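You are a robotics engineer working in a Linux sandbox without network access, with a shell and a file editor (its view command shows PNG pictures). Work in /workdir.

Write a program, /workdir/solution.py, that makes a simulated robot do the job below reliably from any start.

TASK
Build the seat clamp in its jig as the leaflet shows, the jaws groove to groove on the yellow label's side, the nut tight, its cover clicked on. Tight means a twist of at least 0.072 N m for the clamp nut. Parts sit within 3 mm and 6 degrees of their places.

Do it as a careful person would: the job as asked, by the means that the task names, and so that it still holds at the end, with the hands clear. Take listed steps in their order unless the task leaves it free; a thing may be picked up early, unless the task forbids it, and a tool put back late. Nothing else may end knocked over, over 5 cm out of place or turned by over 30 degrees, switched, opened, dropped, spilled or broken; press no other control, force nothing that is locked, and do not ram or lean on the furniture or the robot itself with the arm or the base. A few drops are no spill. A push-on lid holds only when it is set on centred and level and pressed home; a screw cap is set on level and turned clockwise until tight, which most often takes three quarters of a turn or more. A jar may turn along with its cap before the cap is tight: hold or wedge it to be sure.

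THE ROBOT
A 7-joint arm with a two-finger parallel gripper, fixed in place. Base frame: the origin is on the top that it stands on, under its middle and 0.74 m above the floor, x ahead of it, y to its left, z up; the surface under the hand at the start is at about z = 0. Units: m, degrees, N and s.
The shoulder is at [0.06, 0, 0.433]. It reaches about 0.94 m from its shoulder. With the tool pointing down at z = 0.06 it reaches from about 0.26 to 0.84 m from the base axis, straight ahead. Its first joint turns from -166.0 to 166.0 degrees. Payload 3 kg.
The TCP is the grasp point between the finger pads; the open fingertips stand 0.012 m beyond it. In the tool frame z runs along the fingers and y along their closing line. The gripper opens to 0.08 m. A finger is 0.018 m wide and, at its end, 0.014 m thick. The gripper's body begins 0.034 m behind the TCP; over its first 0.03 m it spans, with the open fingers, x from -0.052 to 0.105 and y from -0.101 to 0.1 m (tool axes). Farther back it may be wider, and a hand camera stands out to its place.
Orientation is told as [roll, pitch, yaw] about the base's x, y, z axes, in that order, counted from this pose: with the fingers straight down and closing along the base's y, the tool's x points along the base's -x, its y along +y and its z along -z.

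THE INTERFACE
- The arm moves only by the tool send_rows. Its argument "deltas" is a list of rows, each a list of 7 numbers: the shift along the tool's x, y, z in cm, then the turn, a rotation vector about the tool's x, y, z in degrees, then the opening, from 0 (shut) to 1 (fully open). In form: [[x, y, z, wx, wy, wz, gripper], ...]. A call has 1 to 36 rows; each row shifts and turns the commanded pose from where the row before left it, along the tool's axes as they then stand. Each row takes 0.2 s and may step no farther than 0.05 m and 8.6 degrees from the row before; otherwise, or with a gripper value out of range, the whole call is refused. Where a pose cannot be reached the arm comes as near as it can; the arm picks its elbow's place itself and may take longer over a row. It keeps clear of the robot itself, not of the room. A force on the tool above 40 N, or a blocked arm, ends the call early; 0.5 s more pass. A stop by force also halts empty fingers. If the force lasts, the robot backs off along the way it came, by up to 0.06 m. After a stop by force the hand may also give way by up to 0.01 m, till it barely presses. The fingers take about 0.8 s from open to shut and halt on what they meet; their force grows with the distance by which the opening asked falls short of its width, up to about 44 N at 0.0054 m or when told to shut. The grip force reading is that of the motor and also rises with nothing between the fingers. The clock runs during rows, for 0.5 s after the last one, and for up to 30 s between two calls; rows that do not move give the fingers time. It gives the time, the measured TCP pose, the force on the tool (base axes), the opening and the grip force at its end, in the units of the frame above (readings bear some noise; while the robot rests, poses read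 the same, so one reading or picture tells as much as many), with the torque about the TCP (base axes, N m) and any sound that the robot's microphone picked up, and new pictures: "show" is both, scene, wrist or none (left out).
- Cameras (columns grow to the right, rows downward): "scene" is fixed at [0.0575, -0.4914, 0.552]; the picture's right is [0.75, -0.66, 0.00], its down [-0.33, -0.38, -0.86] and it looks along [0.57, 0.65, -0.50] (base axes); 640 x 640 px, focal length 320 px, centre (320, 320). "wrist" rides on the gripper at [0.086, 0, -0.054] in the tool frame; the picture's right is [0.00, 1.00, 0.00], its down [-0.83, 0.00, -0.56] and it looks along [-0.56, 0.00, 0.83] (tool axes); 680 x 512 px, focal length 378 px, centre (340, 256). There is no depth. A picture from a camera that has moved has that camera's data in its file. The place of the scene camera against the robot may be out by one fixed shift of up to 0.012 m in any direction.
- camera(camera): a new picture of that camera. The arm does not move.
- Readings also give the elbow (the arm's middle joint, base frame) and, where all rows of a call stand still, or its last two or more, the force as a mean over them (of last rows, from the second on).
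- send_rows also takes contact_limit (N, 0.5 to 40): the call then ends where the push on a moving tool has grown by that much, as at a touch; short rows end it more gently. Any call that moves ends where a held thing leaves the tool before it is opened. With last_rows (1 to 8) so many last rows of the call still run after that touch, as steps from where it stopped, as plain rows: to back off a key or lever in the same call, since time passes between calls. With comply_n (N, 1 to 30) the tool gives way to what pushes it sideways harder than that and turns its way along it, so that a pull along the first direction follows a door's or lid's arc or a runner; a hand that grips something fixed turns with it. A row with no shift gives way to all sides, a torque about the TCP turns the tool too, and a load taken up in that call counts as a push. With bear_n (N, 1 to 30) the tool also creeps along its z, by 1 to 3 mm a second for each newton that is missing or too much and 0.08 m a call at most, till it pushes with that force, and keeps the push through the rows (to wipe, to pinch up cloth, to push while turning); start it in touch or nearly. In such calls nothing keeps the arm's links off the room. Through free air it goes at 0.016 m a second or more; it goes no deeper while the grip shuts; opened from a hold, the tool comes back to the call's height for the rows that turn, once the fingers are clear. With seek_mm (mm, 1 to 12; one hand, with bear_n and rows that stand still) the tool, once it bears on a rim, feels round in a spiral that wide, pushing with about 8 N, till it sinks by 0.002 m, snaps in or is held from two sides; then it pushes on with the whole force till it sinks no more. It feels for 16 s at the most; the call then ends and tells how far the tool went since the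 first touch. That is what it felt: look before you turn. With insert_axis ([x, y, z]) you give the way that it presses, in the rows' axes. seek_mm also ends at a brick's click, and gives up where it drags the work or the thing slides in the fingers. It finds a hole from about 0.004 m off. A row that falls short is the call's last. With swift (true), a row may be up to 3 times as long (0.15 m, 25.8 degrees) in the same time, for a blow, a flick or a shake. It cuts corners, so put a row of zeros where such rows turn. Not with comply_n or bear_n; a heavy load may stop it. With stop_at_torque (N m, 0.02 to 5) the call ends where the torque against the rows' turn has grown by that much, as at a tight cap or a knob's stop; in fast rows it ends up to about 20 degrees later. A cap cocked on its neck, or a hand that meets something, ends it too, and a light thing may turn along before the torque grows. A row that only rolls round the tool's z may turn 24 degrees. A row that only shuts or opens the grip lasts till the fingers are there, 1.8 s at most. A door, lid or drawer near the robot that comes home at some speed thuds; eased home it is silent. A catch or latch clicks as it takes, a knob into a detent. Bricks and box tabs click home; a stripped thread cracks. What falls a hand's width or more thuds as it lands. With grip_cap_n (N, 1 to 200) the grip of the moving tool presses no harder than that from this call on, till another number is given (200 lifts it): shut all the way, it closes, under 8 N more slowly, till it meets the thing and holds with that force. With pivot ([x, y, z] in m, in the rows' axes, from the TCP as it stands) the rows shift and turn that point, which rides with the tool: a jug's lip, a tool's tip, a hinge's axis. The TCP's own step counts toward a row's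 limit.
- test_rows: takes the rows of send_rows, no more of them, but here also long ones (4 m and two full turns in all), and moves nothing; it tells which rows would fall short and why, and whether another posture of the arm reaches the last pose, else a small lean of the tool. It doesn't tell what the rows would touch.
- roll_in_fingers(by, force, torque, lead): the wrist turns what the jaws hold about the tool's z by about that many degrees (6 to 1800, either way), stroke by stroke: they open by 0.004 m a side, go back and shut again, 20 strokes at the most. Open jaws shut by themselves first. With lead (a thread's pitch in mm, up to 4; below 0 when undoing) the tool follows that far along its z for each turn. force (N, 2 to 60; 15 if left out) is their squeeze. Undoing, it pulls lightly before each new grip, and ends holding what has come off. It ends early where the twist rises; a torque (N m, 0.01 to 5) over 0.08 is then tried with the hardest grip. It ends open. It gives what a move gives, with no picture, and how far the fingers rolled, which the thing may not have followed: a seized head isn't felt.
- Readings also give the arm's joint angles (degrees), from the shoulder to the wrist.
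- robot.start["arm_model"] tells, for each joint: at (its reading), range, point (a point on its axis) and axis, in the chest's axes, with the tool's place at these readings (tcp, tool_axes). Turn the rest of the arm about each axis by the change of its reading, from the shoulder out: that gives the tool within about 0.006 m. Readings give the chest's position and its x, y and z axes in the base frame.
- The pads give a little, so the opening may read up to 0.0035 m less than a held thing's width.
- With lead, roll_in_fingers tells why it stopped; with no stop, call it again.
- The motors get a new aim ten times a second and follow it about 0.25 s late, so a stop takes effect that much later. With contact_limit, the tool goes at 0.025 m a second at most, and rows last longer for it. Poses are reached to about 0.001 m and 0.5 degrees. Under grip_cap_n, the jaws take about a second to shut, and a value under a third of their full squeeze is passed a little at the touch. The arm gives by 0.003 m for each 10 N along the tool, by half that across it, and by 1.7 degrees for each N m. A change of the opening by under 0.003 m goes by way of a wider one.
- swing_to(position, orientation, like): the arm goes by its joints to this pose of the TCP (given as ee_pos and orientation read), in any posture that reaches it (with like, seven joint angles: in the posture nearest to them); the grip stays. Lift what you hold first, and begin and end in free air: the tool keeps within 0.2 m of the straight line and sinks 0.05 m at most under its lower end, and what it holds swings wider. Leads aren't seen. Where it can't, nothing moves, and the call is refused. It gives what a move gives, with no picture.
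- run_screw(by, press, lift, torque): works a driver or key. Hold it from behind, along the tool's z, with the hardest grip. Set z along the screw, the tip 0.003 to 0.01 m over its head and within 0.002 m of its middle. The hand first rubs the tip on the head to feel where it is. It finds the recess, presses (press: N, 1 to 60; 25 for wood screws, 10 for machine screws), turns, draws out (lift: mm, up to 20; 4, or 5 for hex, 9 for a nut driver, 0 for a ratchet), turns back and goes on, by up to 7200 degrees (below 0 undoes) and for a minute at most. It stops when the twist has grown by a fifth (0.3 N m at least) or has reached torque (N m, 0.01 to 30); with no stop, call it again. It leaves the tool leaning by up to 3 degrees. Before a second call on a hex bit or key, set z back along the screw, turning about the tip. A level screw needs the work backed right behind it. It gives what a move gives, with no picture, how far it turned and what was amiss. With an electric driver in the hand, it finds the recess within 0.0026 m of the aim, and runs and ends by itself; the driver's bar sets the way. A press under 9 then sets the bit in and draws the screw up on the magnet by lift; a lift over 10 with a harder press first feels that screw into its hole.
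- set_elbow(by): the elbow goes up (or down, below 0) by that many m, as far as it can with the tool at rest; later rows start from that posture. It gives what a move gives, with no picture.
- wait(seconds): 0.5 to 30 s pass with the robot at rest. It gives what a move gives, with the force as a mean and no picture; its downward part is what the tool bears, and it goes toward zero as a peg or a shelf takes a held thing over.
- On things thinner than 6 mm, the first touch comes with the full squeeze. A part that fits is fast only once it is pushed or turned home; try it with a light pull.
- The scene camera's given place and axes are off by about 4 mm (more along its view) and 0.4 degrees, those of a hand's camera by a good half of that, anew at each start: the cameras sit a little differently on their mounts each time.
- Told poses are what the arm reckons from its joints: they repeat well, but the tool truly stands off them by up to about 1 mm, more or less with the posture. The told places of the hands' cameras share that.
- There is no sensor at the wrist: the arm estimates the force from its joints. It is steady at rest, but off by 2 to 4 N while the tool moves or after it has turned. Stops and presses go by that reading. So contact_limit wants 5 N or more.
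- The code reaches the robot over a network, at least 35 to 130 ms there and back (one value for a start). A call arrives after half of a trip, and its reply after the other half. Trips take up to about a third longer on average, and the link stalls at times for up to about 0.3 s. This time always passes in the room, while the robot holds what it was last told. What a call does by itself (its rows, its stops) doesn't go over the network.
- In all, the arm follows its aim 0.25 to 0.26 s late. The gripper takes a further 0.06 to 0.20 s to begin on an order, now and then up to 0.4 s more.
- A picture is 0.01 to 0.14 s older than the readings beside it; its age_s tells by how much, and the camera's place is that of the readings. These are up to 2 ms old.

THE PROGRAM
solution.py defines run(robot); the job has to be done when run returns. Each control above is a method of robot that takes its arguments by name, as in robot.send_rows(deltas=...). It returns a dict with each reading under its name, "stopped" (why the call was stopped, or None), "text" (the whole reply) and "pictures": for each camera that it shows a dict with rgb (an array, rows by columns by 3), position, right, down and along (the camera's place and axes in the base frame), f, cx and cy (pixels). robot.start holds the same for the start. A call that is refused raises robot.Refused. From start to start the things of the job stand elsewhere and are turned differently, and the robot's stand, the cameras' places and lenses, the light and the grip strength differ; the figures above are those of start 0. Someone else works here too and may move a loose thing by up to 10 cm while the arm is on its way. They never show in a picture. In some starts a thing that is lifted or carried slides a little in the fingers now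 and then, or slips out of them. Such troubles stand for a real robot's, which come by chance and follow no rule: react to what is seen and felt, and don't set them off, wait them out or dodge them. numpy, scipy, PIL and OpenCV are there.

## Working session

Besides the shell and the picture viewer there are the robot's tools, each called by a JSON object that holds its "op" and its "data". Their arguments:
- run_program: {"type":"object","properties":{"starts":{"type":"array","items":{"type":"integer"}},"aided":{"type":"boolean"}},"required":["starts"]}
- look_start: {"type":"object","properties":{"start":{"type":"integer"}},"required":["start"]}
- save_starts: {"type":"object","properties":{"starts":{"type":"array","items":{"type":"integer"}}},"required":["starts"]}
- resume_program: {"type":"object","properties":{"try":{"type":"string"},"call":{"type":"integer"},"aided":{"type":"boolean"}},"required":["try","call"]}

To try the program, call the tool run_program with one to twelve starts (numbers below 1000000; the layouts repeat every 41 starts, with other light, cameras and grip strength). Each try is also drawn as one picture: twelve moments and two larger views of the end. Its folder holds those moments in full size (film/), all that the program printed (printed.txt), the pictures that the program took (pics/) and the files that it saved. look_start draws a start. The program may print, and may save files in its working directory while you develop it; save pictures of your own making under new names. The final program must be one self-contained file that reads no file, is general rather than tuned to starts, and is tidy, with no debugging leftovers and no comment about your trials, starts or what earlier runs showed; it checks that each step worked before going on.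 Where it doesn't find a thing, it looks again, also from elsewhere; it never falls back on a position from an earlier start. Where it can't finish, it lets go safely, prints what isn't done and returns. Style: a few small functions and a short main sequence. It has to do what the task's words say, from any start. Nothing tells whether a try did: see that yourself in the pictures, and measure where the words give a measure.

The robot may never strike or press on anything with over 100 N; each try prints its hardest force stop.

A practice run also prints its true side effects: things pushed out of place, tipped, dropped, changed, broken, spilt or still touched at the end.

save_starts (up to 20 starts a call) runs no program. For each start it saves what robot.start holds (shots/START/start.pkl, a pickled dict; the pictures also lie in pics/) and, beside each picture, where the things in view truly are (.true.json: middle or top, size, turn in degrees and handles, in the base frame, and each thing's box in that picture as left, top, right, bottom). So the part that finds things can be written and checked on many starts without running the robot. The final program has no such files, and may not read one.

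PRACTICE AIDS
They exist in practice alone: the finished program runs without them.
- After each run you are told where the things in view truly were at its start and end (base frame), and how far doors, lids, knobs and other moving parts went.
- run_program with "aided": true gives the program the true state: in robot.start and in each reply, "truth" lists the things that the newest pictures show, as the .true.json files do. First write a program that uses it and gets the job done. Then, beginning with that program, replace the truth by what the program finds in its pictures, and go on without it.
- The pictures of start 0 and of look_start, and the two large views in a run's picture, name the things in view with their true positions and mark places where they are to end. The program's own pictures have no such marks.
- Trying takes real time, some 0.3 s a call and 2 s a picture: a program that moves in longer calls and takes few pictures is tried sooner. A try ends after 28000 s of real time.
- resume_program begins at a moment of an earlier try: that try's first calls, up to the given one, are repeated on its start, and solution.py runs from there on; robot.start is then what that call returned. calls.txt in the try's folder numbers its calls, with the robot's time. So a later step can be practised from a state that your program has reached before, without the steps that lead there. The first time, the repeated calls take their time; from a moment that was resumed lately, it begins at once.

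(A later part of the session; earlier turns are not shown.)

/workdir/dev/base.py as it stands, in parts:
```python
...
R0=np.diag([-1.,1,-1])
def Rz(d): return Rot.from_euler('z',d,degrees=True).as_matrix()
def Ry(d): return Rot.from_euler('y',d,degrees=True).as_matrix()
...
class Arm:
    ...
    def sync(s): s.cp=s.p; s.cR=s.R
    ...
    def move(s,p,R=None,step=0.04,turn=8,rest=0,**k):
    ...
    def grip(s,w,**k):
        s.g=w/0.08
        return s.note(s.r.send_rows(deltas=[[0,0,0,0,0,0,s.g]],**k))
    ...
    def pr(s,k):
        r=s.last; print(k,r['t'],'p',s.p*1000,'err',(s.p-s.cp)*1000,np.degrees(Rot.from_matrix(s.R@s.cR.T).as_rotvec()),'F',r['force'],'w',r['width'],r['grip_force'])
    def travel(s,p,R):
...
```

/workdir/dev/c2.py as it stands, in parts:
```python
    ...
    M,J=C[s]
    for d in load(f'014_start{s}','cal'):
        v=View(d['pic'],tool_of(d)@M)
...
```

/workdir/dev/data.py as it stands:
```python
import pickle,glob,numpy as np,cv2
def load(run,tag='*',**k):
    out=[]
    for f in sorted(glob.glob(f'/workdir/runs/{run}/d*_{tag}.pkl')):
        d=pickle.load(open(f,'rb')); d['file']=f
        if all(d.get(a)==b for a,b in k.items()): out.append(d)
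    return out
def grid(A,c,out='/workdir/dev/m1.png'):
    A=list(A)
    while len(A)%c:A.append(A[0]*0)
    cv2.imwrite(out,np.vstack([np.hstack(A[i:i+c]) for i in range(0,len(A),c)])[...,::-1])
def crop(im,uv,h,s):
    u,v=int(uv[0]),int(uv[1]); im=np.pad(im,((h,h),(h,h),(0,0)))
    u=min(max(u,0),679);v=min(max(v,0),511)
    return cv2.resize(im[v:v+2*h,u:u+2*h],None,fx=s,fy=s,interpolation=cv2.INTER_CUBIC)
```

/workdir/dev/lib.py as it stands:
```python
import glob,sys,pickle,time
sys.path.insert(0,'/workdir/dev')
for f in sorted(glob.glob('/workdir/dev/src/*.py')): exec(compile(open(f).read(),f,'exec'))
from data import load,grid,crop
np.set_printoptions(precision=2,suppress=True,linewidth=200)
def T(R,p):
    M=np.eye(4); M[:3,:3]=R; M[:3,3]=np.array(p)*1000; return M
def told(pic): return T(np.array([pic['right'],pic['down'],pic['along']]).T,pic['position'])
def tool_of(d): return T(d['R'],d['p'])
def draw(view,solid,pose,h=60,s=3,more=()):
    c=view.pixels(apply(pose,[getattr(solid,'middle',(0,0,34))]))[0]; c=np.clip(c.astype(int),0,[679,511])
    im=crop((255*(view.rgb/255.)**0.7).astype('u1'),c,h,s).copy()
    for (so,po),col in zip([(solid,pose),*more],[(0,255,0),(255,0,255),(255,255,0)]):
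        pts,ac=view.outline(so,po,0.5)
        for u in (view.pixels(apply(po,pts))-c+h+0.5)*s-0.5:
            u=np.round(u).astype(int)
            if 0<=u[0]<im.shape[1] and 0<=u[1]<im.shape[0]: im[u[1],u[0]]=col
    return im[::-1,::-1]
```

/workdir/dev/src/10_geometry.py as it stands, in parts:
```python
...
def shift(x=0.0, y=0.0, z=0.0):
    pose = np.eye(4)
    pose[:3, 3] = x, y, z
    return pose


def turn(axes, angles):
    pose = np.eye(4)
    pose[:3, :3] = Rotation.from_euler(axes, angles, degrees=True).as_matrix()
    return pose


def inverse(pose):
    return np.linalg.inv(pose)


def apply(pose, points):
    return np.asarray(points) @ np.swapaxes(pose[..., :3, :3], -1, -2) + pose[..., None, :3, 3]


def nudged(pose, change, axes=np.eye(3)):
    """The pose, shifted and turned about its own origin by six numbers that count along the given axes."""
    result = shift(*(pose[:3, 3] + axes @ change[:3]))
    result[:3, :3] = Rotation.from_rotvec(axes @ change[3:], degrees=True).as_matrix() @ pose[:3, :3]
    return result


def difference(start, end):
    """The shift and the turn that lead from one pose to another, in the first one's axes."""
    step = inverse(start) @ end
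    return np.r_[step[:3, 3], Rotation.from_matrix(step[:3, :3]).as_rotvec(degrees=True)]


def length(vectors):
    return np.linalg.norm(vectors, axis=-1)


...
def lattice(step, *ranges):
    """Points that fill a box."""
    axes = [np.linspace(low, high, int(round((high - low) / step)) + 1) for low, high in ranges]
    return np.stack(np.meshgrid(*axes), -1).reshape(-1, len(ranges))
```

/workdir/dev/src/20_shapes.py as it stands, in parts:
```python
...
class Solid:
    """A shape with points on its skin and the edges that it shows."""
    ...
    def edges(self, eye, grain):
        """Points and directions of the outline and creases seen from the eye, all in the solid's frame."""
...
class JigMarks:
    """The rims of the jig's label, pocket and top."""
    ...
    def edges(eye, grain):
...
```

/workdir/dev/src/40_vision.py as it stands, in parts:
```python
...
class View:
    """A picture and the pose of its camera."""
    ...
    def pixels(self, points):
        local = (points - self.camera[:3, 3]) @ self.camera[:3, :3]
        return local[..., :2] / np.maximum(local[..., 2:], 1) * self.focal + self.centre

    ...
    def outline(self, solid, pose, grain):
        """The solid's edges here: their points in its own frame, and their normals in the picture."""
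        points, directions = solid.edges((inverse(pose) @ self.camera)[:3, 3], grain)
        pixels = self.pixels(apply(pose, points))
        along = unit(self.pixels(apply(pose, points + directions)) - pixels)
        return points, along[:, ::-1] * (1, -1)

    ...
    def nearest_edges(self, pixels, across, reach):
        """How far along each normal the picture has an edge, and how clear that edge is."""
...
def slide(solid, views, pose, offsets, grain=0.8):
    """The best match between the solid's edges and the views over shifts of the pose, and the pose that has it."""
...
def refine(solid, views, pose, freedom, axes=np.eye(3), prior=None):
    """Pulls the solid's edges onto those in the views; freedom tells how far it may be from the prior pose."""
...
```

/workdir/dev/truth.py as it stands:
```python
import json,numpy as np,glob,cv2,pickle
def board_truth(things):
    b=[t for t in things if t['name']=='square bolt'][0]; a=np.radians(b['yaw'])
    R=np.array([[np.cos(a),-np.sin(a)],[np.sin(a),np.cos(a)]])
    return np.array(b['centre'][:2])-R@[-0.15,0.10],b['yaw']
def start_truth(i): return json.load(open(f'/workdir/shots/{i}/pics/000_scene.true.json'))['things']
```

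View /workdir/dev/m1.png

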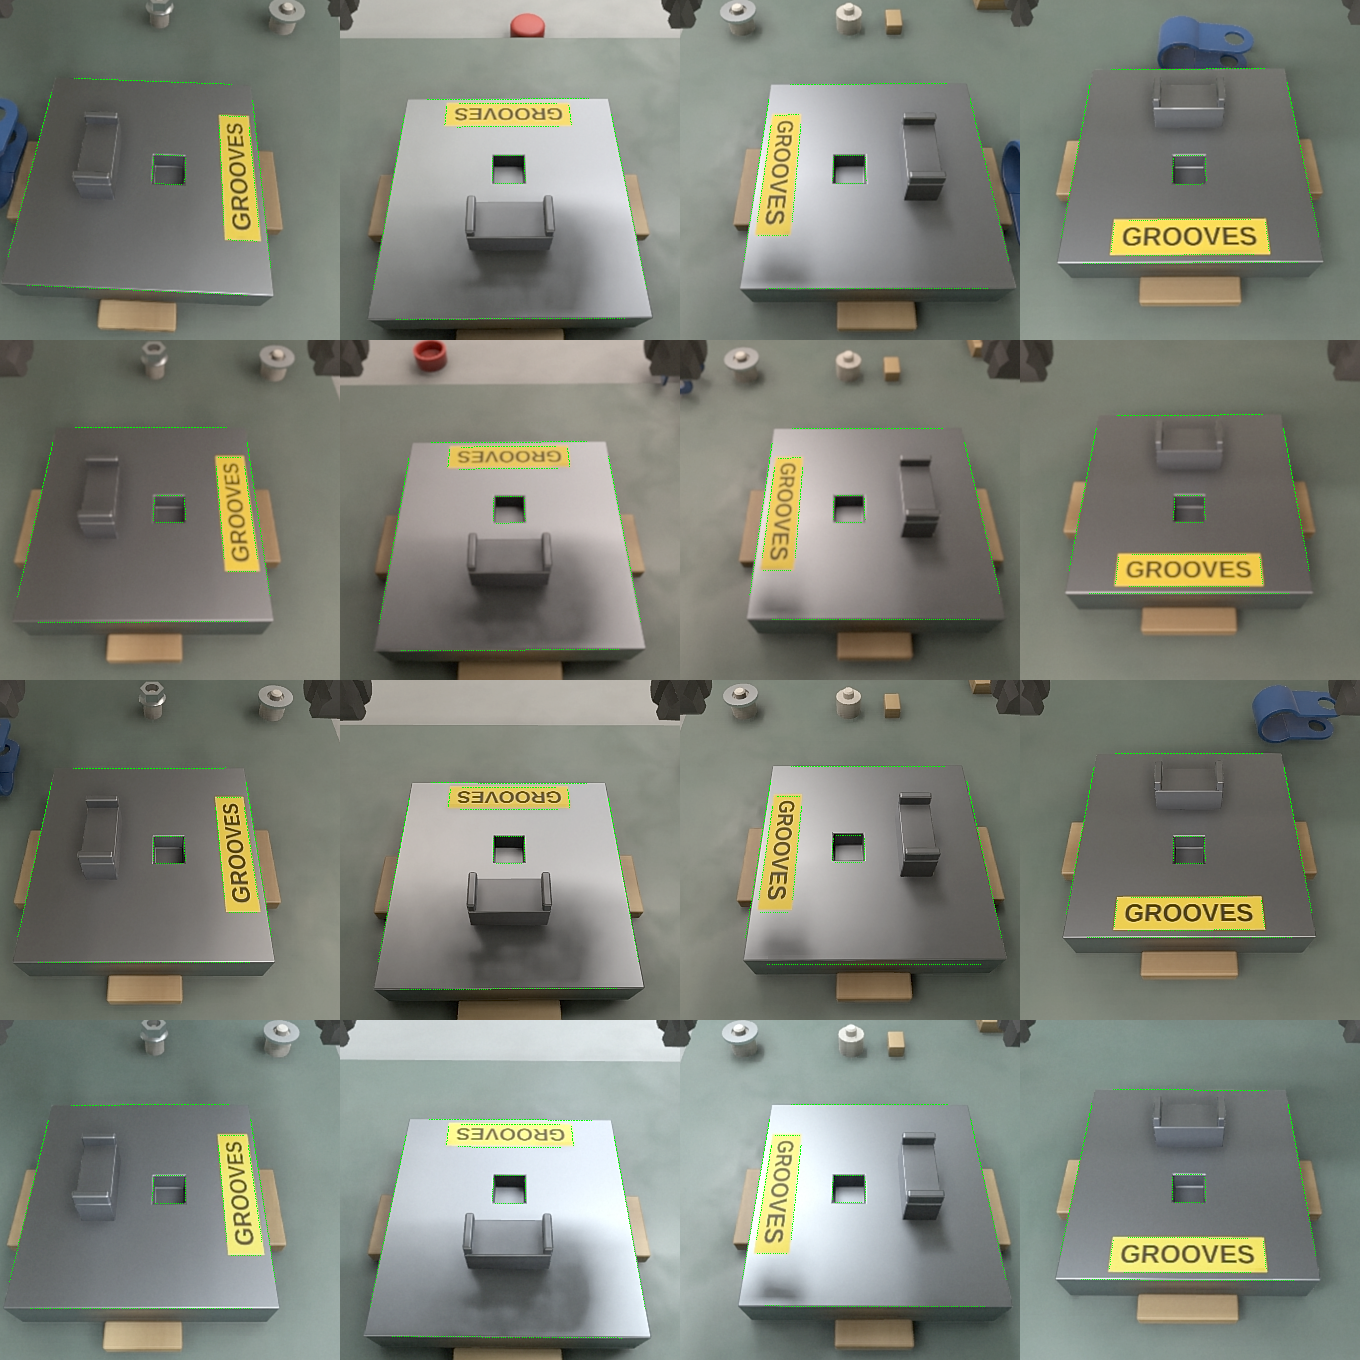

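```bash
cd /workdir/dev && cat > c1.py <<'EOF'
from lib import *
import lib
res={}
for s in (0,1,5,6,9,19,27,34):
    Ds=[d for t in ('over','survey','cal') for d in load(f'014_start{s}',t)]
    J=T(Ds[0]['B'],Ds[0]['O']); M=shift(85.6,0,-54.3)@turn('ZX',(90,-34.2))
    P=JigMarks.edges(None,3)[0]; x=np.zeros(12); V=[View(d['pic'],None) for d in Ds]
    def solve(idx):
        def f(x):
            return np.concatenate([(View(Ds[i]['pic'],tool_of(Ds[i])@nudged(M,x[:6])).pixels(apply(nudged(J,x[6:]),P))-seen[i]).ravel()*0.2 for i in idx]+[x/[3,3,3,.3,.3,.3,20,20,1,.1,.1,5]])
        r=least_squares(f,np.zeros(12)); return r.x,np.sqrt((r.fun[:-12].reshape(len(idx),-1)**2).mean(1))/0.2
    for it in range(2):
        seen=[]; sc=[]; miss=[]
        for d,v in zip(Ds,V):
            v.camera=tool_of(d)@nudged(M,x[:6])
            s0,p=slide(JigMarks,[v],nudged(J,x[6:]),lattice(1,*[(-7,7) if it==0 else (-1,1)]*3))
            s1,p=refine(JigMarks,[v],p,(5,5,5,.5,.5,2)); seen.append(v.pixels(apply(p,P))); sc.append((s0,s1))
            pts,ac=v.outline(JigMarks,p,0.4); m,c=v.nearest_edges(v.pixels(apply(p,pts)),ac,3)
            dr=JigMarks.edges(None,0.4)[1]; seg=np.r_[0,np.cumsum(length(np.diff(dr,axis=0))>0.1)]
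            miss.append([np.median(m[seg==k]) for k in range(12)])
        x,e=solve(range(7)); print(s,np.array(sc)[:,1],nudged(M,x[:6])[:3,3],x[3:6],x[6:],e)
    print('    miss',np.mean(miss[3:],0))
    res[s]=(nudged(M,x[:6]),nudged(J,x[6:]))
    for idx in ((0,3,4,5,6),(0,3,5,6),(0,4,6),(0,5,6)):
        y,e=solve(idx); print('   ',y-x)
pickle.dump(res,open('cal.pkl','wb'))
EOF
time python c1.py
```

```text
0 [0.84 0.73 0.82 0.62 0.69 0.72 0.63] [ 83.45  -0.74 -51.45] [-0.    0.01 -0.21] [ 0.05 -0.07  0.29 -0.    0.01 -0.07] [0.34 0.15 0.22 0.26 0.22 0.26 0.2 ]
0 [0.84 0.73 0.82 0.62 0.69 0.72 0.63] [ 83.44  -0.73 -51.45] [-0.    0.01 -0.21] [ 0.06 -0.07  0.3  -0.    0.01 -0.09] [0.33 0.14 0.19 0.26 0.22 0.26 0.18]
    miss [ 0.54  0.56  0.55 -0.31  0.39  0.35 -0.14  0.09 -0.26 -0.08 -0.17  0.29]
    [ 0.01  0.11 -0.02 -0.04 -0.    0.15 -0.   -0.    0.    0.   -0.   -0.17]
    [ 0.03  0.13  0.08 -0.05 -0.01  0.15  0.01  0.04 -0.01 -0.   -0.   -0.19]
    [ 0.06  0.03 -0.18 -0.06  0.    0.15  0.02 -0.05  0.03  0.   -0.01 -0.12]
    [ 0.13  0.07 -0.11 -0.06 -0.01  0.15  0.01 -0.   -0.01 -0.   -0.01 -0.23]
1 [0.81 0.68 0.83 0.64 0.77 0.74 0.63] [ 82.51   1.05 -50.64] [ 0.1  -0.02 -0.15] [-0.31 -0.09  0.29  0.01  0.    0.07] [0.36 0.25 0.32 0.34 0.46 0.41 0.28]
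1 [0.81 0.68 0.82 0.63 0.77 0.74 0.63] [ 82.5    1.1  -50.63] [ 0.12 -0.02 -0.15] [-0.31 -0.09  0.28  0.01  0.    0.06] [0.33 0.22 0.27 0.31 0.45 0.41 0.28]
    miss [ 0.55  0.44  0.46 -0.26  0.41  0.09 -0.04 -0.32 -0.27 -0.08 -0.13  0.21]
    [-0.16  0.14 -0.   -0.05  0.05  0.19 -0.01  0.    0.   -0.   -0.   -0.2 ]
    [-0.03  0.14  0.01 -0.05  0.05  0.19  0.08  0.09 -0.01 -0.01  0.   -0.21]
    [-0.34  0.19 -0.15 -0.05  0.07  0.2  -0.09 -0.05 -0.02 -0.01 -0.   -0.16]
    [-0.01  0.28 -0.08 -0.05  0.07  0.21  0.2   0.12 -0.07 -0.01  0.   -0.24]
5 [0.85 0.71 0.85 0.69 0.79 0.74 0.67] [ 82.19   1.17 -51.96] [-0.07 -0.05  0.02] [-0.12 -0.05  0.43 -0.01 -0.01  0.03] [0.25 0.2  0.31 0.21 0.2  0.24 0.36]
5 [0.85 0.71 0.84 0.69 0.78 0.75 0.67] [ 82.18   1.17 -51.91] [-0.07 -0.06  0.02] [-0.12 -0.05  0.42 -0.01 -0.01  0.04] [0.23 0.18 0.24 0.22 0.2  0.25 0.35]
    miss [ 0.52  0.45  0.5  -0.24  0.53  0.11  0.06 -0.23 -0.32 -0.08 -0.19  0.31]
    [-0.05 -0.06  0.01  0.01  0.03 -0.06  0.   -0.   -0.09  0.   -0.    0.06]
    [-0.03 -0.03  0.12  0.01  0.02 -0.06 -0.02  0.04 -0.12  0.01 -0.    0.06]
    [-0.14 -0.21 -0.   -0.01  0.05 -0.08 -0.02  0.01 -0.13  0.01 -0.    0.11]
    [-0.13 -0.05  0.05 -0.01  0.03 -0.08  0.02  0.15 -0.16  0.01 -0.    0.09]
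6 [0.81 0.66 0.84 0.69 0.8  0.8  0.64] [ 89.46  -0.59 -57.37] [-0.07  0.01  0.14] [ 1.19 -0.19 -0.27  0.    0.    0.01] [0.19 0.19 0.22 0.37 0.45 0.24 0.19]
6 [0.81 0.66 0.84 0.69 0.8  0.8  0.64] [ 89.46  -0.6  -57.38] [-0.07  0.01  0.13] [ 1.19 -0.19 -0.25  0.    0.    0.02] [0.19 0.18 0.18 0.37 0.45 0.22 0.19]
    miss [ 0.46  0.45  0.58 -0.09  0.08 -0.1   0.09 -0.34 -0.22 -0.02 -0.18  0.27]
    [-0.04 -0.1   0.03  0.04  0.02 -0.14  0.    0.   -0.08  0.   -0.    0.17]
    [ 0.08 -0.04  0.06  0.04  0.01 -0.14 -0.    0.12 -0.11 -0.   -0.    0.12]
    [-0.18 -0.28  0.15  0.03  0.01 -0.16  0.07 -0.09 -0.04  0.   -0.01  0.25]
    [-0.04 -0.16  0.11  0.03  0.01 -0.17  0.1   0.07 -0.08 -0.01  0.    0.16]
9 [0.85 0.7  0.82 0.7  0.68 0.77 0.71] [ 83.13   0.49 -52.48] [-0.02  0.07 -0.03] [ 0.31 -0.04  0.02  0.    0.   -0.01] [0.24 0.18 0.22 0.12 0.23 0.26 0.2 ]
9 [0.85 0.7  0.82 0.7  0.69 0.77 0.72] [ 83.11   0.5  -52.52] [-0.01  0.08 -0.03] [ 0.31 -0.04  0.04  0.    0.   -0.01] [0.22 0.15 0.16 0.13 0.24 0.25 0.19]
    miss [ 0.59  0.67  0.7  -0.29  0.47  0.13 -0.04 -0.03 -0.14 -0.26 -0.13  0.13]
    [ 0.09  0.02 -0.02 -0.   -0.03  0.02 -0.    0.    0.01 -0.   -0.   -0.02]
    [ 0.14  0.01  0.06 -0.01 -0.03  0.02 -0.01  0.05 -0.   -0.   -0.   -0.05]
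    [ 0.02  0.08 -0.14  0.   -0.01  0.03 -0.02 -0.02 -0.03 -0.   -0.01 -0.01]
    [ 0.17  0.15 -0.   -0.   -0.02  0.03  0.03  0.16 -0.05 -0.   -0.   -0.09]
19 [0.81 0.73 0.86 0.72 0.7  0.68 0.68] [ 87.69   0.03 -57.05] [0.06 0.   0.15] [-1.27  1.12 -0.14 -0.01  0.03 -0.04] [0.28 0.26 0.45 0.62 0.59 0.37 0.41]
19 [0.81 0.73 0.85 0.72 0.7  0.68 0.68] [ 87.68   0.07 -57.04] [0.07 0.   0.15] [-1.27  1.12 -0.15 -0.01  0.03 -0.03] [0.28 0.24 0.4  0.62 0.59 0.37 0.41]
    miss [ 0.41  0.62  0.55 -0.35  0.47  0.46  0.21  0.01 -0.31 -0.15 -0.14  0.29]
    [ 0.25 -0.11 -0.06  0.01 -0.06 -0.09 -0.01  0.   -0.04  0.   -0.    0.09]
    [ 0.3   0.03  0.01  0.01 -0.06 -0.09  0.07  0.16 -0.04  0.01 -0.01  0.15]
    [ 0.32 -0.37 -0.09 -0.01 -0.09 -0.1   0.06 -0.19  0.1   0.   -0.02  0.08]
    [ 0.43 -0.28 -0.14 -0.   -0.1  -0.11  0.11 -0.1   0.05  0.   -0.02  0.14]
27 [0.8  0.63 0.8  0.6  0.72 0.73 0.61] [ 90.21   1.71 -57.29] [ 0.02 -0.01  0.13] [-0.29 -0.4  -0.25 -0.    0.01 -0.  ] [0.13 0.26 0.15 0.4  0.29 0.27 0.35]
27 [0.8  0.64 0.8  0.6  0.72 0.73 0.61] [ 90.2    1.73 -57.26] [ 0.03 -0.01  0.13] [-0.29 -0.41 -0.25 -0.    0.01  0.02] [0.11 0.22 0.09 0.39 0.29 0.28 0.34]
    miss [ 0.42  0.51  0.75 -0.15  0.25  0.04 -0.07 -0.11 -0.18 -0.06 -0.15  0.09]
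    [-0.05 -0.04 -0.01  0.03  0.02 -0.08  0.   -0.    0.    0.   -0.    0.08]
    [-0.13 -0.07  0.07  0.03  0.01 -0.08  0.03 -0.07 -0.01 -0.    0.    0.05]
    [-0.05  0.16  0.04  0.05  0.03 -0.05 -0.11  0.03 -0.02  0.   -0.01  0.12]
    [ 0.02  0.16 -0.    0.05  0.02 -0.05 -0.12  0.04 -0.05  0.   -0.   -0.01]
34 [0.81 0.7  0.81 0.68 0.69 0.76 0.65] [ 84.74  -2.28 -50.43] [-0.12  0.18 -0.11] [-0.15  0.5   0.08  0.01  0.01 -0.06] [0.26 0.29 0.31 0.29 0.21 0.28 0.22]
34 [0.81 0.69 0.81 0.68 0.72 0.76 0.65] [ 84.68  -2.31 -50.58] [-0.12  0.21 -0.12] [-0.16  0.5   0.17  0.01  0.01 -0.07] [0.25 0.29 0.27 0.27 0.23 0.26 0.21]
    miss [ 0.52  0.59  0.71 -0.31  0.49  0.19 -0.36 -0.05 -0.18 -0.14 -0.11  0.25]
    [ 0.17  0.19 -0.06  0.05 -0.05  0.05 -0.    0.   -0.   -0.   -0.   -0.03]
    [ 0.23  0.24 -0.03  0.05 -0.05  0.04  0.05  0.04 -0.02 -0.01 -0.01 -0.03]
    [ 0.27  0.2  -0.18  0.05 -0.06  0.06 -0.06 -0.11  0.08 -0.01 -0.01 -0.03]
    [ 0.46  0.17 -0.19  0.05 -0.07  0.06 -0.1   0.03  0.01 -0.01 -0.01 -0.05]
real	0m16.096s
user	0m17.333s
sys	0m1.507s
```

```bash
cd /workdir/dev && sed -i 's/^JD = .*/JD = [30.2, 7.05, -29.85, 7.15, 49.95, 10]/' src/20_shapes.py && python c1.py | grep -v '^    \[' | tail -6 && cat >> lib.py <<'EOF'
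CAL=pickle.load(open('/workdir/dev/cal.pkl','rb'))
SH=dict(bolt=bolt_shape,w1=washer_shape,b1=jaw_shape,s1=jaw_shape,band=band_shape,s2=jaw_shape,b2=jaw_shape,w2=washer_shape,nut=nut_shape,cover=cover_shape)
FL=turn('y',180)
HOME=dict(bolt=shift(-150,100,49),w1=shift(-120,-70,25),b1=shift(-190,-70,27.7),s1=shift(-190,10,28)@FL,s2=shift(190,10,28),b2=shift(190,-70,27.7)@FL,w2=shift(120,-70,25),nut=shift(120,10,28))
def true_thing(d,name=None,p=None):
    c=[t for t in d['truth'] if t['name']==(name or d['name'])]
    return min(c,key=lambda t:np.linalg.norm(t['centre']-(d['p'] if p is None else p))) if c else None
EOF
cat > f1.py <<'EOF'
from lib import *
ims=[]
for k in HOME:
    so=Solid(SH[k]); out=[]
    for s in (0,1,5,6,9,27,34):
        M,J=CAL[s]
        for d in load(f'014_start{s}','pre',key=k):
            v=View(d['pic'],tool_of(d)@M); t=time.time()
            sc,p=refine(so,[v],J@HOME[k],(3,3,3,3,3,5))
            e=difference(J@shift(*HOME[k][:3,3]),p@inverse(T(HOME[k][:3,:3],(0,0,0)))); out.append([sc,*e,time.time()-t])
            if s in (0,6,27): ims.append(draw(v,so,p,65,2))
    out=np.array(out); print(k,out[:,0],'med',np.median(out[:,1:],0),'sd',out[:,1:7].std(0))
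grid(ims,6)
EOF
python f1.py
```

```text
27 [0.8  0.64 0.8  0.6  0.71 0.71 0.64] [ 90.15   1.72 -57.13] [ 0.02 -0.02  0.13] [-0.31 -0.39 -0.25 -0.    0.01  0.01] [0.09 0.3  0.14 0.39 0.24 0.29 0.31]
27 [0.8  0.65 0.8  0.6  0.71 0.72 0.64] [ 90.15   1.73 -57.11] [ 0.03 -0.02  0.13] [-0.31 -0.39 -0.25 -0.    0.01  0.03] [0.09 0.29 0.09 0.37 0.24 0.29 0.31]
    miss [-0.01  0.55  0.22 -0.43  0.16 -0.14 -0.24 -0.18 -0.16 -0.12 -0.17  0.11]
34 [0.82 0.72 0.81 0.67 0.68 0.74 0.69] [ 84.69  -2.26 -50.28] [-0.12  0.17 -0.11] [-0.16  0.53  0.08  0.01  0.01 -0.06] [0.24 0.26 0.28 0.35 0.26 0.29 0.22]
34 [0.82 0.71 0.81 0.66 0.71 0.73 0.68] [ 84.64  -2.27 -50.42] [-0.12  0.19 -0.12] [-0.16  0.53  0.17  0.01  0.02 -0.07] [0.23 0.25 0.23 0.33 0.28 0.27 0.22]
    miss [-0.    0.65  0.16 -0.59  0.38 -0.01 -0.08 -0.11 -0.18 -0.18 -0.11  0.27]
bolt [0.37 0.39 0.41 0.39 0.4  0.39 0.37] med [ 0.1  -0.1   0.15 -0.79 -0.02 -0.04  0.15] sd [0.12 0.29 0.41 0.29 0.05 0.19]
w1 [0.57 0.52 0.57 0.54 0.56 0.56 0.54] med [-0.    0.04  0.48  0.3  -0.07 -0.07  0.09] sd [0.16 0.26 0.21 0.09 0.06 0.04]
b1 [0.42 0.43 0.51 0.48 0.44 0.52 0.42] med [ 0.14  0.77 -1.36 -0.29  0.27 -0.11  0.13] sd [0.18 0.21 0.19 0.43 0.21 0.26]
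s1 [0.56 0.57 0.55 0.61 0.54 0.55 0.56] med [ 0.07 -0.48  0.45  1.59 -0.04 -0.04  0.13] sd [0.15 0.24 0.27 0.14 0.08 0.04]
s2 [0.45 0.47 0.46 0.54 0.48 0.47 0.48] med [ 0.17 -0.48  0.52 -0.09  0.06 -0.08  0.12] sd [0.19 0.36 0.28 0.15 0.22 0.2 ]
b2 [0.41 0.44 0.49 0.45 0.38 0.4 ] med [-0.07  0.96 -1.55  0.    0.14 -0.13  0.1 ] sd [0.17 0.33 0.38 0.7  0.23 0.16]
w2 [0.54 0.56 0.62 0.56 0.55 0.47] med [ 0.13  0.    0.43  0.37 -0.02 -0.03  0.07] sd [0.17 0.15 0.16 0.09 0.07 0.05]
nut [0.49 0.5  0.56 0.5  0.5  0.48] med [0.04 0.01 0.6  0.29 0.12 0.01 0.07] sd [0.15 0.21 0.13 0.11 0.07 0.12]
```

View /workdir/dev/m1.png

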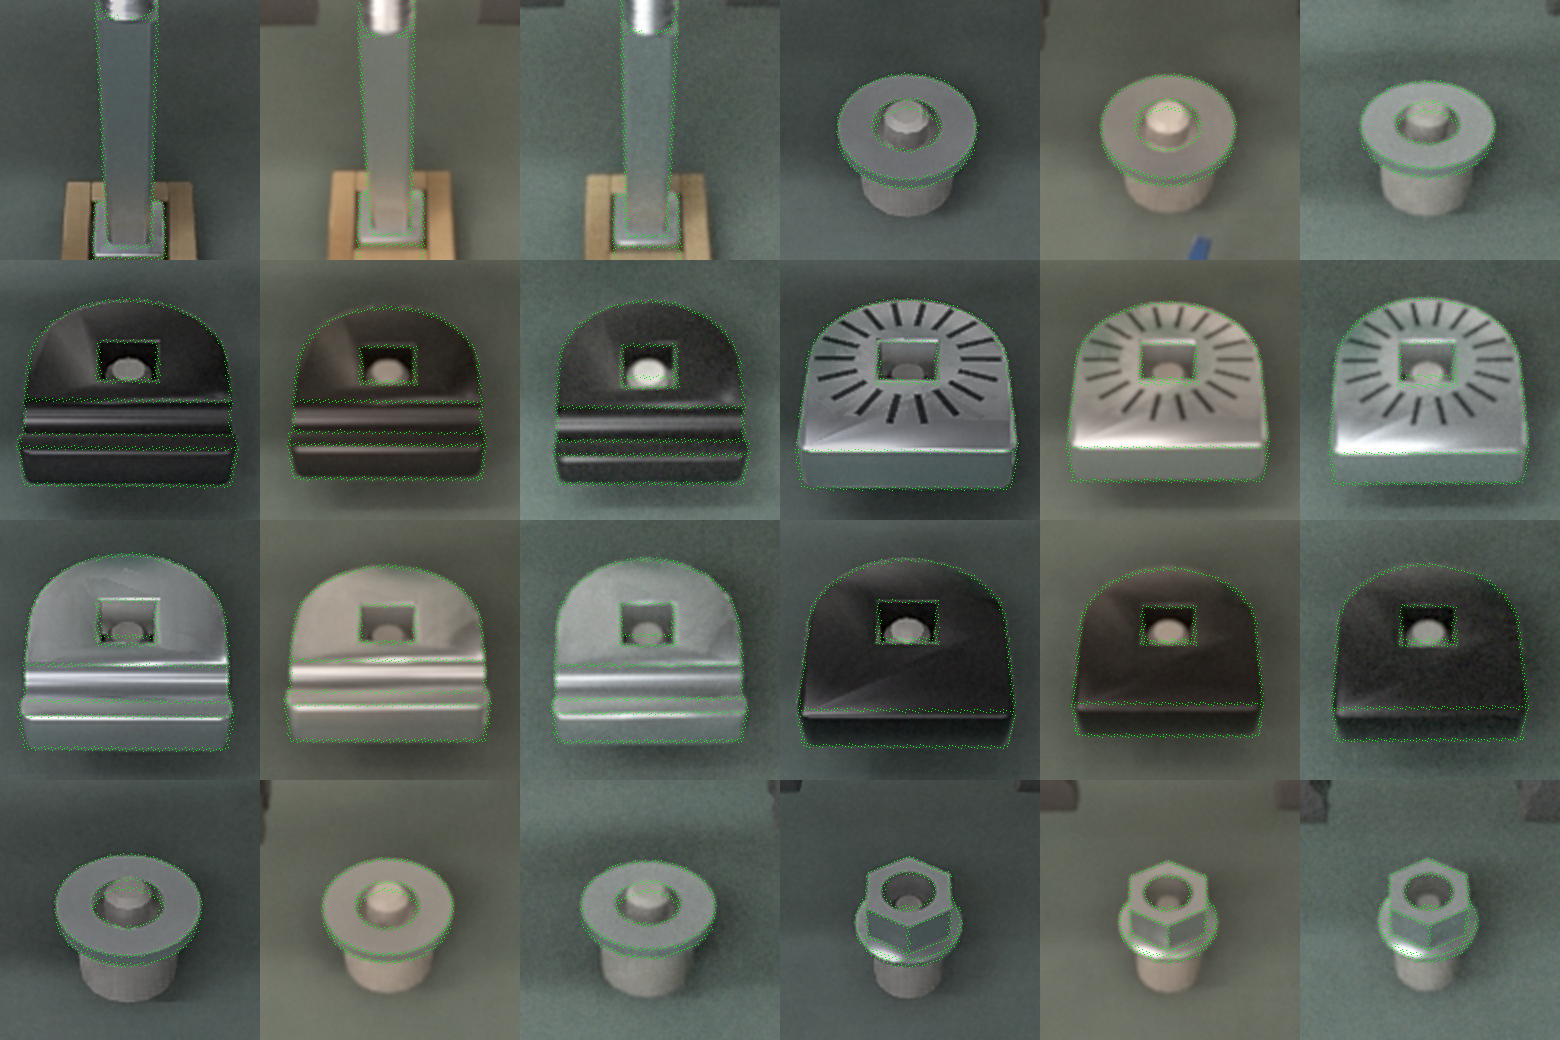

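```bash
cd /workdir/dev && cat > f2.py <<'EOF'
from lib import *
kind=sys.argv[1]
HOME.update(b1=shift(-190,-70,27.9),b2=shift(190,-70,27.9)@FL,s1=shift(-190,10,28.4)@FL,s2=shift(190,10,28.4),w1=shift(-120,-70,25.4),w2=shift(120,-70,25.4),nut=shift(120,10,28.4))
for kind in sys.argv[1:]:
    keys,names=dict(black=(('b1','b2'),'jr jl jh gy gz gr jt'),silver=(('s1','s2'),'jr jl jh gy gz gr jt'),washer=(('w1','w2'),'wr wh wt'),nut=(('nut',),'af fr fh nh nt'),bolt=(('bolt',),'head headh shank thread shoulder tip'),band=(('band',),'ly lr lt ez er eh'),cover=(('cover',),'cr ct cc cb'))[kind]
    if kind in('black','silver'): D['jt']=3.5 if kind=='black' else 4
    so=Solid(SH[keys[0]]); S=[]
    for k in keys:
        for s in (0,1,5,6,9,27,34):
            M,J=CAL[s]; ds=load(f'014_start{s}','pre',key=k)
            if k in('band','cover'):
                name='post band' if k=='band' else 'nut cover'; ds=load(f'014_start{s}','close',name=name)[:2]+ds
                t=true_thing(ds[0],name)
                if t is None or t['tilt']>8: continue
                P=shift(*np.array(t['centre'])*1000)@turn('z',t['yaw'])
                if k=='band': P=P@turn('x',5)@shift(0,-15.5,0)
                S.append([[View(d['pic'],tool_of(d)@M) for d in ds],P,P,(1,1,1,1,1,1)])
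            elif ds: 
                S.append([[View(d['pic'],tool_of(d)@M) for d in ds],J@HOME[k],J@HOME[k],(.3,.2,.15,.2,.2,.5)])
                if k=='bolt':
                    d=load(f'014_start{s}','hand',key=k)[0]; t=true_thing(d); P=shift(*np.array(t['centre'])*1000)@turn('z',t['yaw'])
                    S.append([[View(d['pic'],tool_of(d)@M)],P,P,(1,1,1,1,1,1)])
    def cost():
        c=[]
        for V,_,p,_ in S:
            for v in V:
                pts,ac=v.outline(so,p,0.25); m,cl=v.nearest_edges(v.pixels(apply(p,pts)),ac,4); c.append((cl*np.exp(-m*m/2/0.9**2)).mean())
        return np.mean(c)
    for it in range(3):
        sc=[]
        for e in S: s_,e[2]=refine(so,e[0],e[2],e[3],prior=e[1]); sc.append(s_)
        for n in names.split():
            v0=D[n]; best=[]
            for dv in np.array([-1,-.4,0,.4,1])*(0.5,0.25,0.15)[it]:
                D[n]=v0+dv; best.append((cost(),round(D[n],2)))
            D[n]=float(max(best)[1])
        print(kind,round(np.mean(sc),3),round(max(best)[0],3),{n:D[n] for n in names.split()},np.mean([difference(e[1],e[2]) for e in S],0),flush=True)
EOF
export OMP_NUM_THREADS=1 OPENBLAS_NUM_THREADS=1; (python f2.py black silver washer nut > o1.txt 2>&1 &) ; time python f2.py band cover bolt; sleep 20; cat o1.txt
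```

```text
black 0.38 0.517 {'jr': 14.8, 'jl': 18.2, 'jh': 4.4, 'gy': 12.0, 'gz': 5.0, 'gr': 3.5, 'jt': 3.5} [ 0.03 -0.1  -0.01  0.    0.    0.01]Traceback (most recent call last):
  File "/workdir/dev/f2.py", line 13, in <module>
    t=true_thing(ds[0],name)
                 ~~^^^
IndexError: list index out of range

real	0m0.564s
user	0m0.413s
sys	0m0.109s
```

```bash
cd /workdir/dev && sed -i "s/t=true_thing(ds\[0\],name)/t=true_thing(ds[0],name) if ds else None/" f2.py; export OMP_NUM_THREADS=1 OPENBLAS_NUM_THREADS=1; time python f2.py band cover bolt; cat o1.txt
```

```text
band 0.555 0.61 {'ly': 29.0, 'lr': 13.5, 'lt': 2.0, 'ez': 10.0, 'er': 11.0, 'eh': 5.7} [ 0.07  0.09  0.36  0.18 -0.   -0.19]
band 0.594 0.629 {'ly': 29.1, 'lr': 13.4, 'lt': 1.75, 'ez': 9.9, 'er': 11.0, 'eh': 5.6} [ 0.09 -0.05  0.28  0.13 -0.05 -0.17]
band 0.6 0.632 {'ly': 29.1, 'lr': 13.34, 'lt': 1.6, 'ez': 9.9, 'er': 11.0, 'eh': 5.6} [ 0.1  -0.07  0.32  0.11 -0.05 -0.15]
cover 0.706 0.722 {'cr': 11.8, 'ct': 6.5, 'cc': 3.0, 'cb': 6.5} [-0.16 -0.24  0.01 -0.02  0.    0.  ]
cover 0.774 0.748 {'cr': 11.7, 'ct': 6.6, 'cc': 3.0, 'cb': 6.6} [-0.15 -0.2   0.18 -0.01  0.01 -0.  ]
cover 0.787 0.75 {'cr': 11.7, 'ct': 6.66, 'cc': 3.06, 'cb': 6.6} [-0.14 -0.2   0.21 -0.01  0.01 -0.01]
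bolt 0.327 0.418 {'head': 6.5, 'headh': 10.5, 'shank': 4.0, 'thread': 3.8, 'shoulder': 24.5, 'tip': 37.0} [ 0.08  0.17  0.13  0.05 -0.02  0.  ]
bolt 0.344 0.429 {'head': 6.5, 'headh': 10.75, 'shank': 4.0, 'thread': 3.7, 'shoulder': 24.5, 'tip': 37.1} [0.1  0.1  0.07 0.05 0.01 0.  ]
bolt 0.345 0.43 {'head': 6.5, 'headh': 10.75, 'shank': 4.0, 'thread': 3.7, 'shoulder': 24.56, 'tip': 37.04} [0.1  0.05 0.05 0.02 0.01 0.  ]
black 0.38 0.517 {'jr': 14.8, 'jl': 18.2, 'jh': 4.4, 'gy': 12.0, 'gz': 5.0, 'gr': 3.5, 'jt': 3.5} [ 0.03 -0.1  -0.01  0.    0.    0.01]
black 0.428 0.529 {'jr': 14.7, 'jl': 18.3, 'jh': 4.3, 'gy': 12.0, 'gz': 4.9, 'gr': 3.5, 'jt': 3.5} [ 0.03 -0.08 -0.01  0.    0.    0.01]
black 0.432 0.53 {'jr': 14.7, 'jl': 18.45, 'jh': 4.36, 'gy': 12.0, 'gz': 4.9, 'gr': 3.5, 'jt': 3.44} [ 0.02 -0.06 -0.01 -0.    0.    0.01]
silver 0.418 0.554 {'jr': 14.9, 'jl': 18.65, 'jh': 4.56, 'gy': 11.8, 'gz': 5.1, 'gr': 3.5, 'jt': 4.0} [ 0.01 -0.01  0.01 -0.01 -0.    0.  ]
silver 0.477 0.574 {'jr': 15.0, 'jl': 18.75, 'jh': 4.56, 'gy': 11.7, 'gz': 5.1, 'gr': 3.5, 'jt': 3.9} [ 0.01 -0.02  0.   -0.   -0.   -0.  ]
silver 0.488 0.58 {'jr': 15.0, 'jl': 18.81, 'jh': 4.5, 'gy': 11.7, 'gz': 5.16, 'gr': 3.5, 'jt': 3.9} [ 0.01 -0.02  0.   -0.   -0.   -0.  ]
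washer 0.476 0.522 {'wr': 11.0, 'wh': 5.4, 'wt': 1.0} [ 0.01 -0.    0.    0.    0.   -0.  ]
washer 0.476 0.531 {'wr': 11.1, 'wh': 5.5, 'wt': 1.0} [ 0.01 -0.    0.    0.    0.   -0.  ]
washer 0.483 0.532 {'wr': 11.1, 'wh': 5.5, 'wt': 1.0} [ 0.01  0.    0.01 -0.   -0.   -0.  ]
nut 0.461 0.565 {'af': 6.5, 'fr': 8.7, 'fh': 1.0, 'nh': 4.2, 'nt': 4.2} [0.02 0.01 0.01 0.   0.   0.  ]
nut 0.506 0.573 {'af': 6.5, 'fr': 8.6, 'fh': 1.0, 'nh': 4.2, 'nt': 4.2} [0.03 0.01 0.01 0.   0.   0.  ]
nut 0.506 0.573 {'af': 6.5, 'fr': 8.6, 'fh': 1.06, 'nh': 4.2, 'nt': 4.2} [0.03 0.   0.   0.   0.   0.  ]
real	2m44.298s
user	2m40.795s
sys	0m0.435s
```

```bash
cd /workdir/dev && cat > e1.py <<'EOF'
def run(robot):
    a=Arm(robot)
    th=robot.start['truth']; b=[t for t in th if t['name']=='square bolt'][0]
    B=Rz(b['yaw']); O=np.array([*b['centre'][:2],0])-B@[-0.15,0.10,0]
    W=lambda x,y,z: O+B@np.array([x,y,z])
    RT=B@Rz(90)@R0
    a.move(W(0,-0.2,0.25)); a.travel(W(0,-0.2,0.1),RT); a.grip(0.03)
    for mode in (0,1):
      for i in range(4):
        a.move(W(0,-0.2,0.06),RT); a.move(W(0,-0.2,0.025),step=0.015); a.pr(f'hover{mode}')
        a.move(W(0,-0.2,0.005),step=0.004,contact_limit=6); a.pr('   touch')
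        if mode: a.sync()
    for pitch in (-40,-30,-20,15,30,45,55,65,75):
        R=RT@Ry(pitch)
        try:
            a.move(W(0,-0.2,0.09),R); a.move(W(0,-0.2,0.06),R); a.move(W(0,-0.2,0.0),step=0.004,contact_limit=6)
        except Exception as e: print(e); a.sync()
        print('pitch',pitch,a.p[2]*1000,a.last['joint angles'])
        if pitch in(-30,65): robot.camera(camera='scene')
        a.move(W(0,-0.2,0.09))
    a.move(W(0,-0.2,0.12),RT); a.grip(0.036)
    a.move(W(-0.12,-0.07,0.06)); a.move(W(-0.12,-0.07,0.0314),step=0.01,rest=1); a.grip(0); a.pr('groove')
    def tr(k):
        r=robot.camera(camera='wrist'); a.pr(k); print('     ',[(B.T@(t['centre']-O)*1000,t['tilt']) for t in r['truth'] if t['name']=='washer'])
    a.move(W(-0.12,-0.07,0.06),step=0.01); tr('up')
    a.move(W(-0.08,-0.07,0.06)); a.move(W(-0.08,-0.07,0.026),step=0.01); a.grip(0.04); tr('down')
    a.move(W(-0.08,-0.07,0.02),step=0.002,contact_limit=6); a.pr('touch'); a.grip(0); tr('grip')
    a.move(W(-0.08,-0.07,0.06),step=0.01); tr('up')
EOF
cat base.py e1.py > ../solution.py; python - <<'EOF'
import sys; sys.path.insert(0,'/workdir/dev')
from truth import *
out=[]
for i in range(40):
    s=pickle.load(open(f'/workdir/shots/{i}/start.pkl','rb')); p,yaw=board_truth(start_truth(i)); a=np.radians(yaw); R=np.array([[np.cos(a),-np.sin(a)],[np.sin(a),np.cos(a)]])
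    out.append([*(R.T@(np.array(s['ee_pos'][:2])-p)),s['ee_pos'][2],*(R.T@([0.06,0]-p))])
out=np.array(out); print(out.min(0),out.max(0))
EOF
```

```text
[-0.0632     -0.3642156   0.2567      0.39       -0.25708892] [ 0.37594602  0.29841416  0.3624      0.50760931 -0.005     ]
```

{"op": "run_program", "data": {"starts": [0], "aided": true}}

```text
start 0: the program ran to its end; ended at 109 s after 81 calls; force stops 2, the hardest at 40 N; side effects: none; picture: runs/015_start0/film.png
truly, at the start (base frame, m): square bolt middle [0.682, 0.307, 0.049], turned -135.0 degrees; washer middle [0.541, 0.406, 0.025], turned -135.0 degrees; black jaw middle [0.589, 0.457, 0.028], turned -135.0 degrees; silver jaw middle [0.646, 0.401, 0.028], turned 45.0 degrees; post band middle [0.581, 0.161, 0.024], turned -133.0 degrees; silver jaw middle [0.377, 0.132, 0.028], turned -135.0 degrees; black jaw middle [0.32, 0.189, 0.028], turned 45.0 degrees; nut cover middle [0.277, 0.227, 0.007], turned 36.0 degrees; clamp jig middle [0.513, 0.265, 0.033], turned -135.0 degrees; clamp work board middle [0.534, 0.244, 0.015], turned -135.0 degrees; clamp leaflet middle [0.756, 0.076, 0.133], turned -134.0 degrees
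truly, at the end (base frame, m): square bolt middle [0.682, 0.307, 0.049], turned -135.0 degrees; washer middle [0.514, 0.377, 0.013], turned -135.0 degrees; black jaw middle [0.589, 0.457, 0.028], turned -135.0 degrees; silver jaw middle [0.646, 0.401, 0.028], turned 45.0 degrees; post band middle [0.581, 0.161, 0.024], turned -133.0 degrees; silver jaw middle [0.377, 0.132, 0.028], turned -135.0 degrees; black jaw middle [0.32, 0.189, 0.028], turned 45.0 degrees; nut cover middle [0.277, 0.227, 0.007], turned 36.0 degrees; clamp jig middle [0.513, 0.265, 0.033], turned -135.0 degrees; clamp work board middle [0.534, 0.244, 0.015], turned -135.0 degrees; clamp leaflet middle [0.756, 0.076, 0.133], turned -134.0 degrees; yellow cloth middle [0.89, 0.569, 0.018], its own corners [[0.781, 0.625, 0.001], [0.869, 0.584, 0.001], [1.04, 0.553, 0.001], [0.865, 0.53, 0.055]], 21% lying open
: the force on the tool changed by as much as was ask
pitch 45 14.7 [46.8, 50.9, -3.2, 114.0, 76.3, 49.3, 20.2]
   ## stops so far 2, the hardest at 40 N
   ## stops so far 2, the hardest at 40 N
   ## stops so far 2, the hardest at 40 N
   ## stops so far 2, the hardest at 40 N
   STOP stopped in row 13: the force on the tool changed by as much as was ask
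pitch 55 16.2 [41.8, 53.7, -2.0, 111.2, 75.9, 58.8, 17.5]
   ## stops so far 2, the hardest at 40 N
   ## stops so far 2, the hardest at 40 N
   ## stops so far 2, the hardest at 40 N
   ## stops so far 2, the hardest at 40 N
   STOP stopped in row 10: the force on the tool changed by as much as was ask
pitch 65 27.799999999999997 [36.9, 56.1, -0.6, 108.6, 74.8, 68.6, 16.3]
   ## stops so far 2, the hardest at 40 N
   ## stops so far 2, the hardest at 40 N
   ## stops so far 2, the hardest at 40 N
   ## stops so far 2, the hardest at 40 N
   STOP stopped in row 6: the force on the tool changed by as much as was aske
pitch 75 41.0 [32.5, 58.9, 0.9, 105.8, 73.8, 77.8, 15.8]
   ## stops so far 2, the hardest at 40 N
   ## stops so far 2, the hardest at 40 N
   ## stops so far 2, the hardest at 40 N
   ## stops so far 2, the hardest at 40 N
   ## stops so far 2, the hardest at 40 N
   ## stops so far 2, the hardest at 40 N
groove 99.7 p [540.  406.9  32. ] err [-0.58  0.91  0.6 ] [-0.    0.14  0.1 ] F [0.2, -0.6, 1.1] w 0.0211 44.1
   ## stops so far 2, the hardest at 40 N
up 100.9 p [540.1 406.9  60.3] err [-0.48  0.91  0.3 ] [-0.07  0.07  0.1 ] F [0.5, -0.9, -1.1] w 0.0211 44.0
      [(array([-121.01,  -70.41,   53.  ]), 0)]
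   ## stops so far 2, the hardest at 40 N
   ## stops so far 2, the hardest at 40 N
   ## stops so far 2, the hardest at 40 N
down 104.5 p [511.  376.5  26.2] err [-1.29 -1.21  0.2 ] [-0.07  0.21  0.1 ] F [-4.6, -3.7, 1.8] w 0.0393 0.0
      [(array([-80.7 , -68.29,  13.  ]), 0)]
   ## stops so far 2, the hardest at 40 N
   STOP stopped in row 3: the force on the tool changed by as much as was aske
touch 105.9 p [510.9 376.6  26.2] err [-1.39 -1.11  0.  ] [-0.    0.14  0.1 ] F [-4.5, -5.7, 3.7] w 0.0393 0.1
   ## stops so far 2, the hardest at 40 N
grip 107.3 p [512.1 378.1  26. ] err [-0.19  0.39 -0.2 ] [-0.    0.14  0.1 ] F [-0.7, -1.1, -0.2] w 0.0 30.7
      [(array([-80.7 , -68.29,  13.  ]), 0)]
   ## stops so far 2, the hardest at 40 N
up 109.0 p [512.4 378.4  60. ] err [0.11 0.69 0.  ] [-0.    0.14  0.1 ] F [0.6, 0.1, -0.5] w 0.0 30.1
      [(array([-80.7 , -68.29,  13.  ]), 0)]
```

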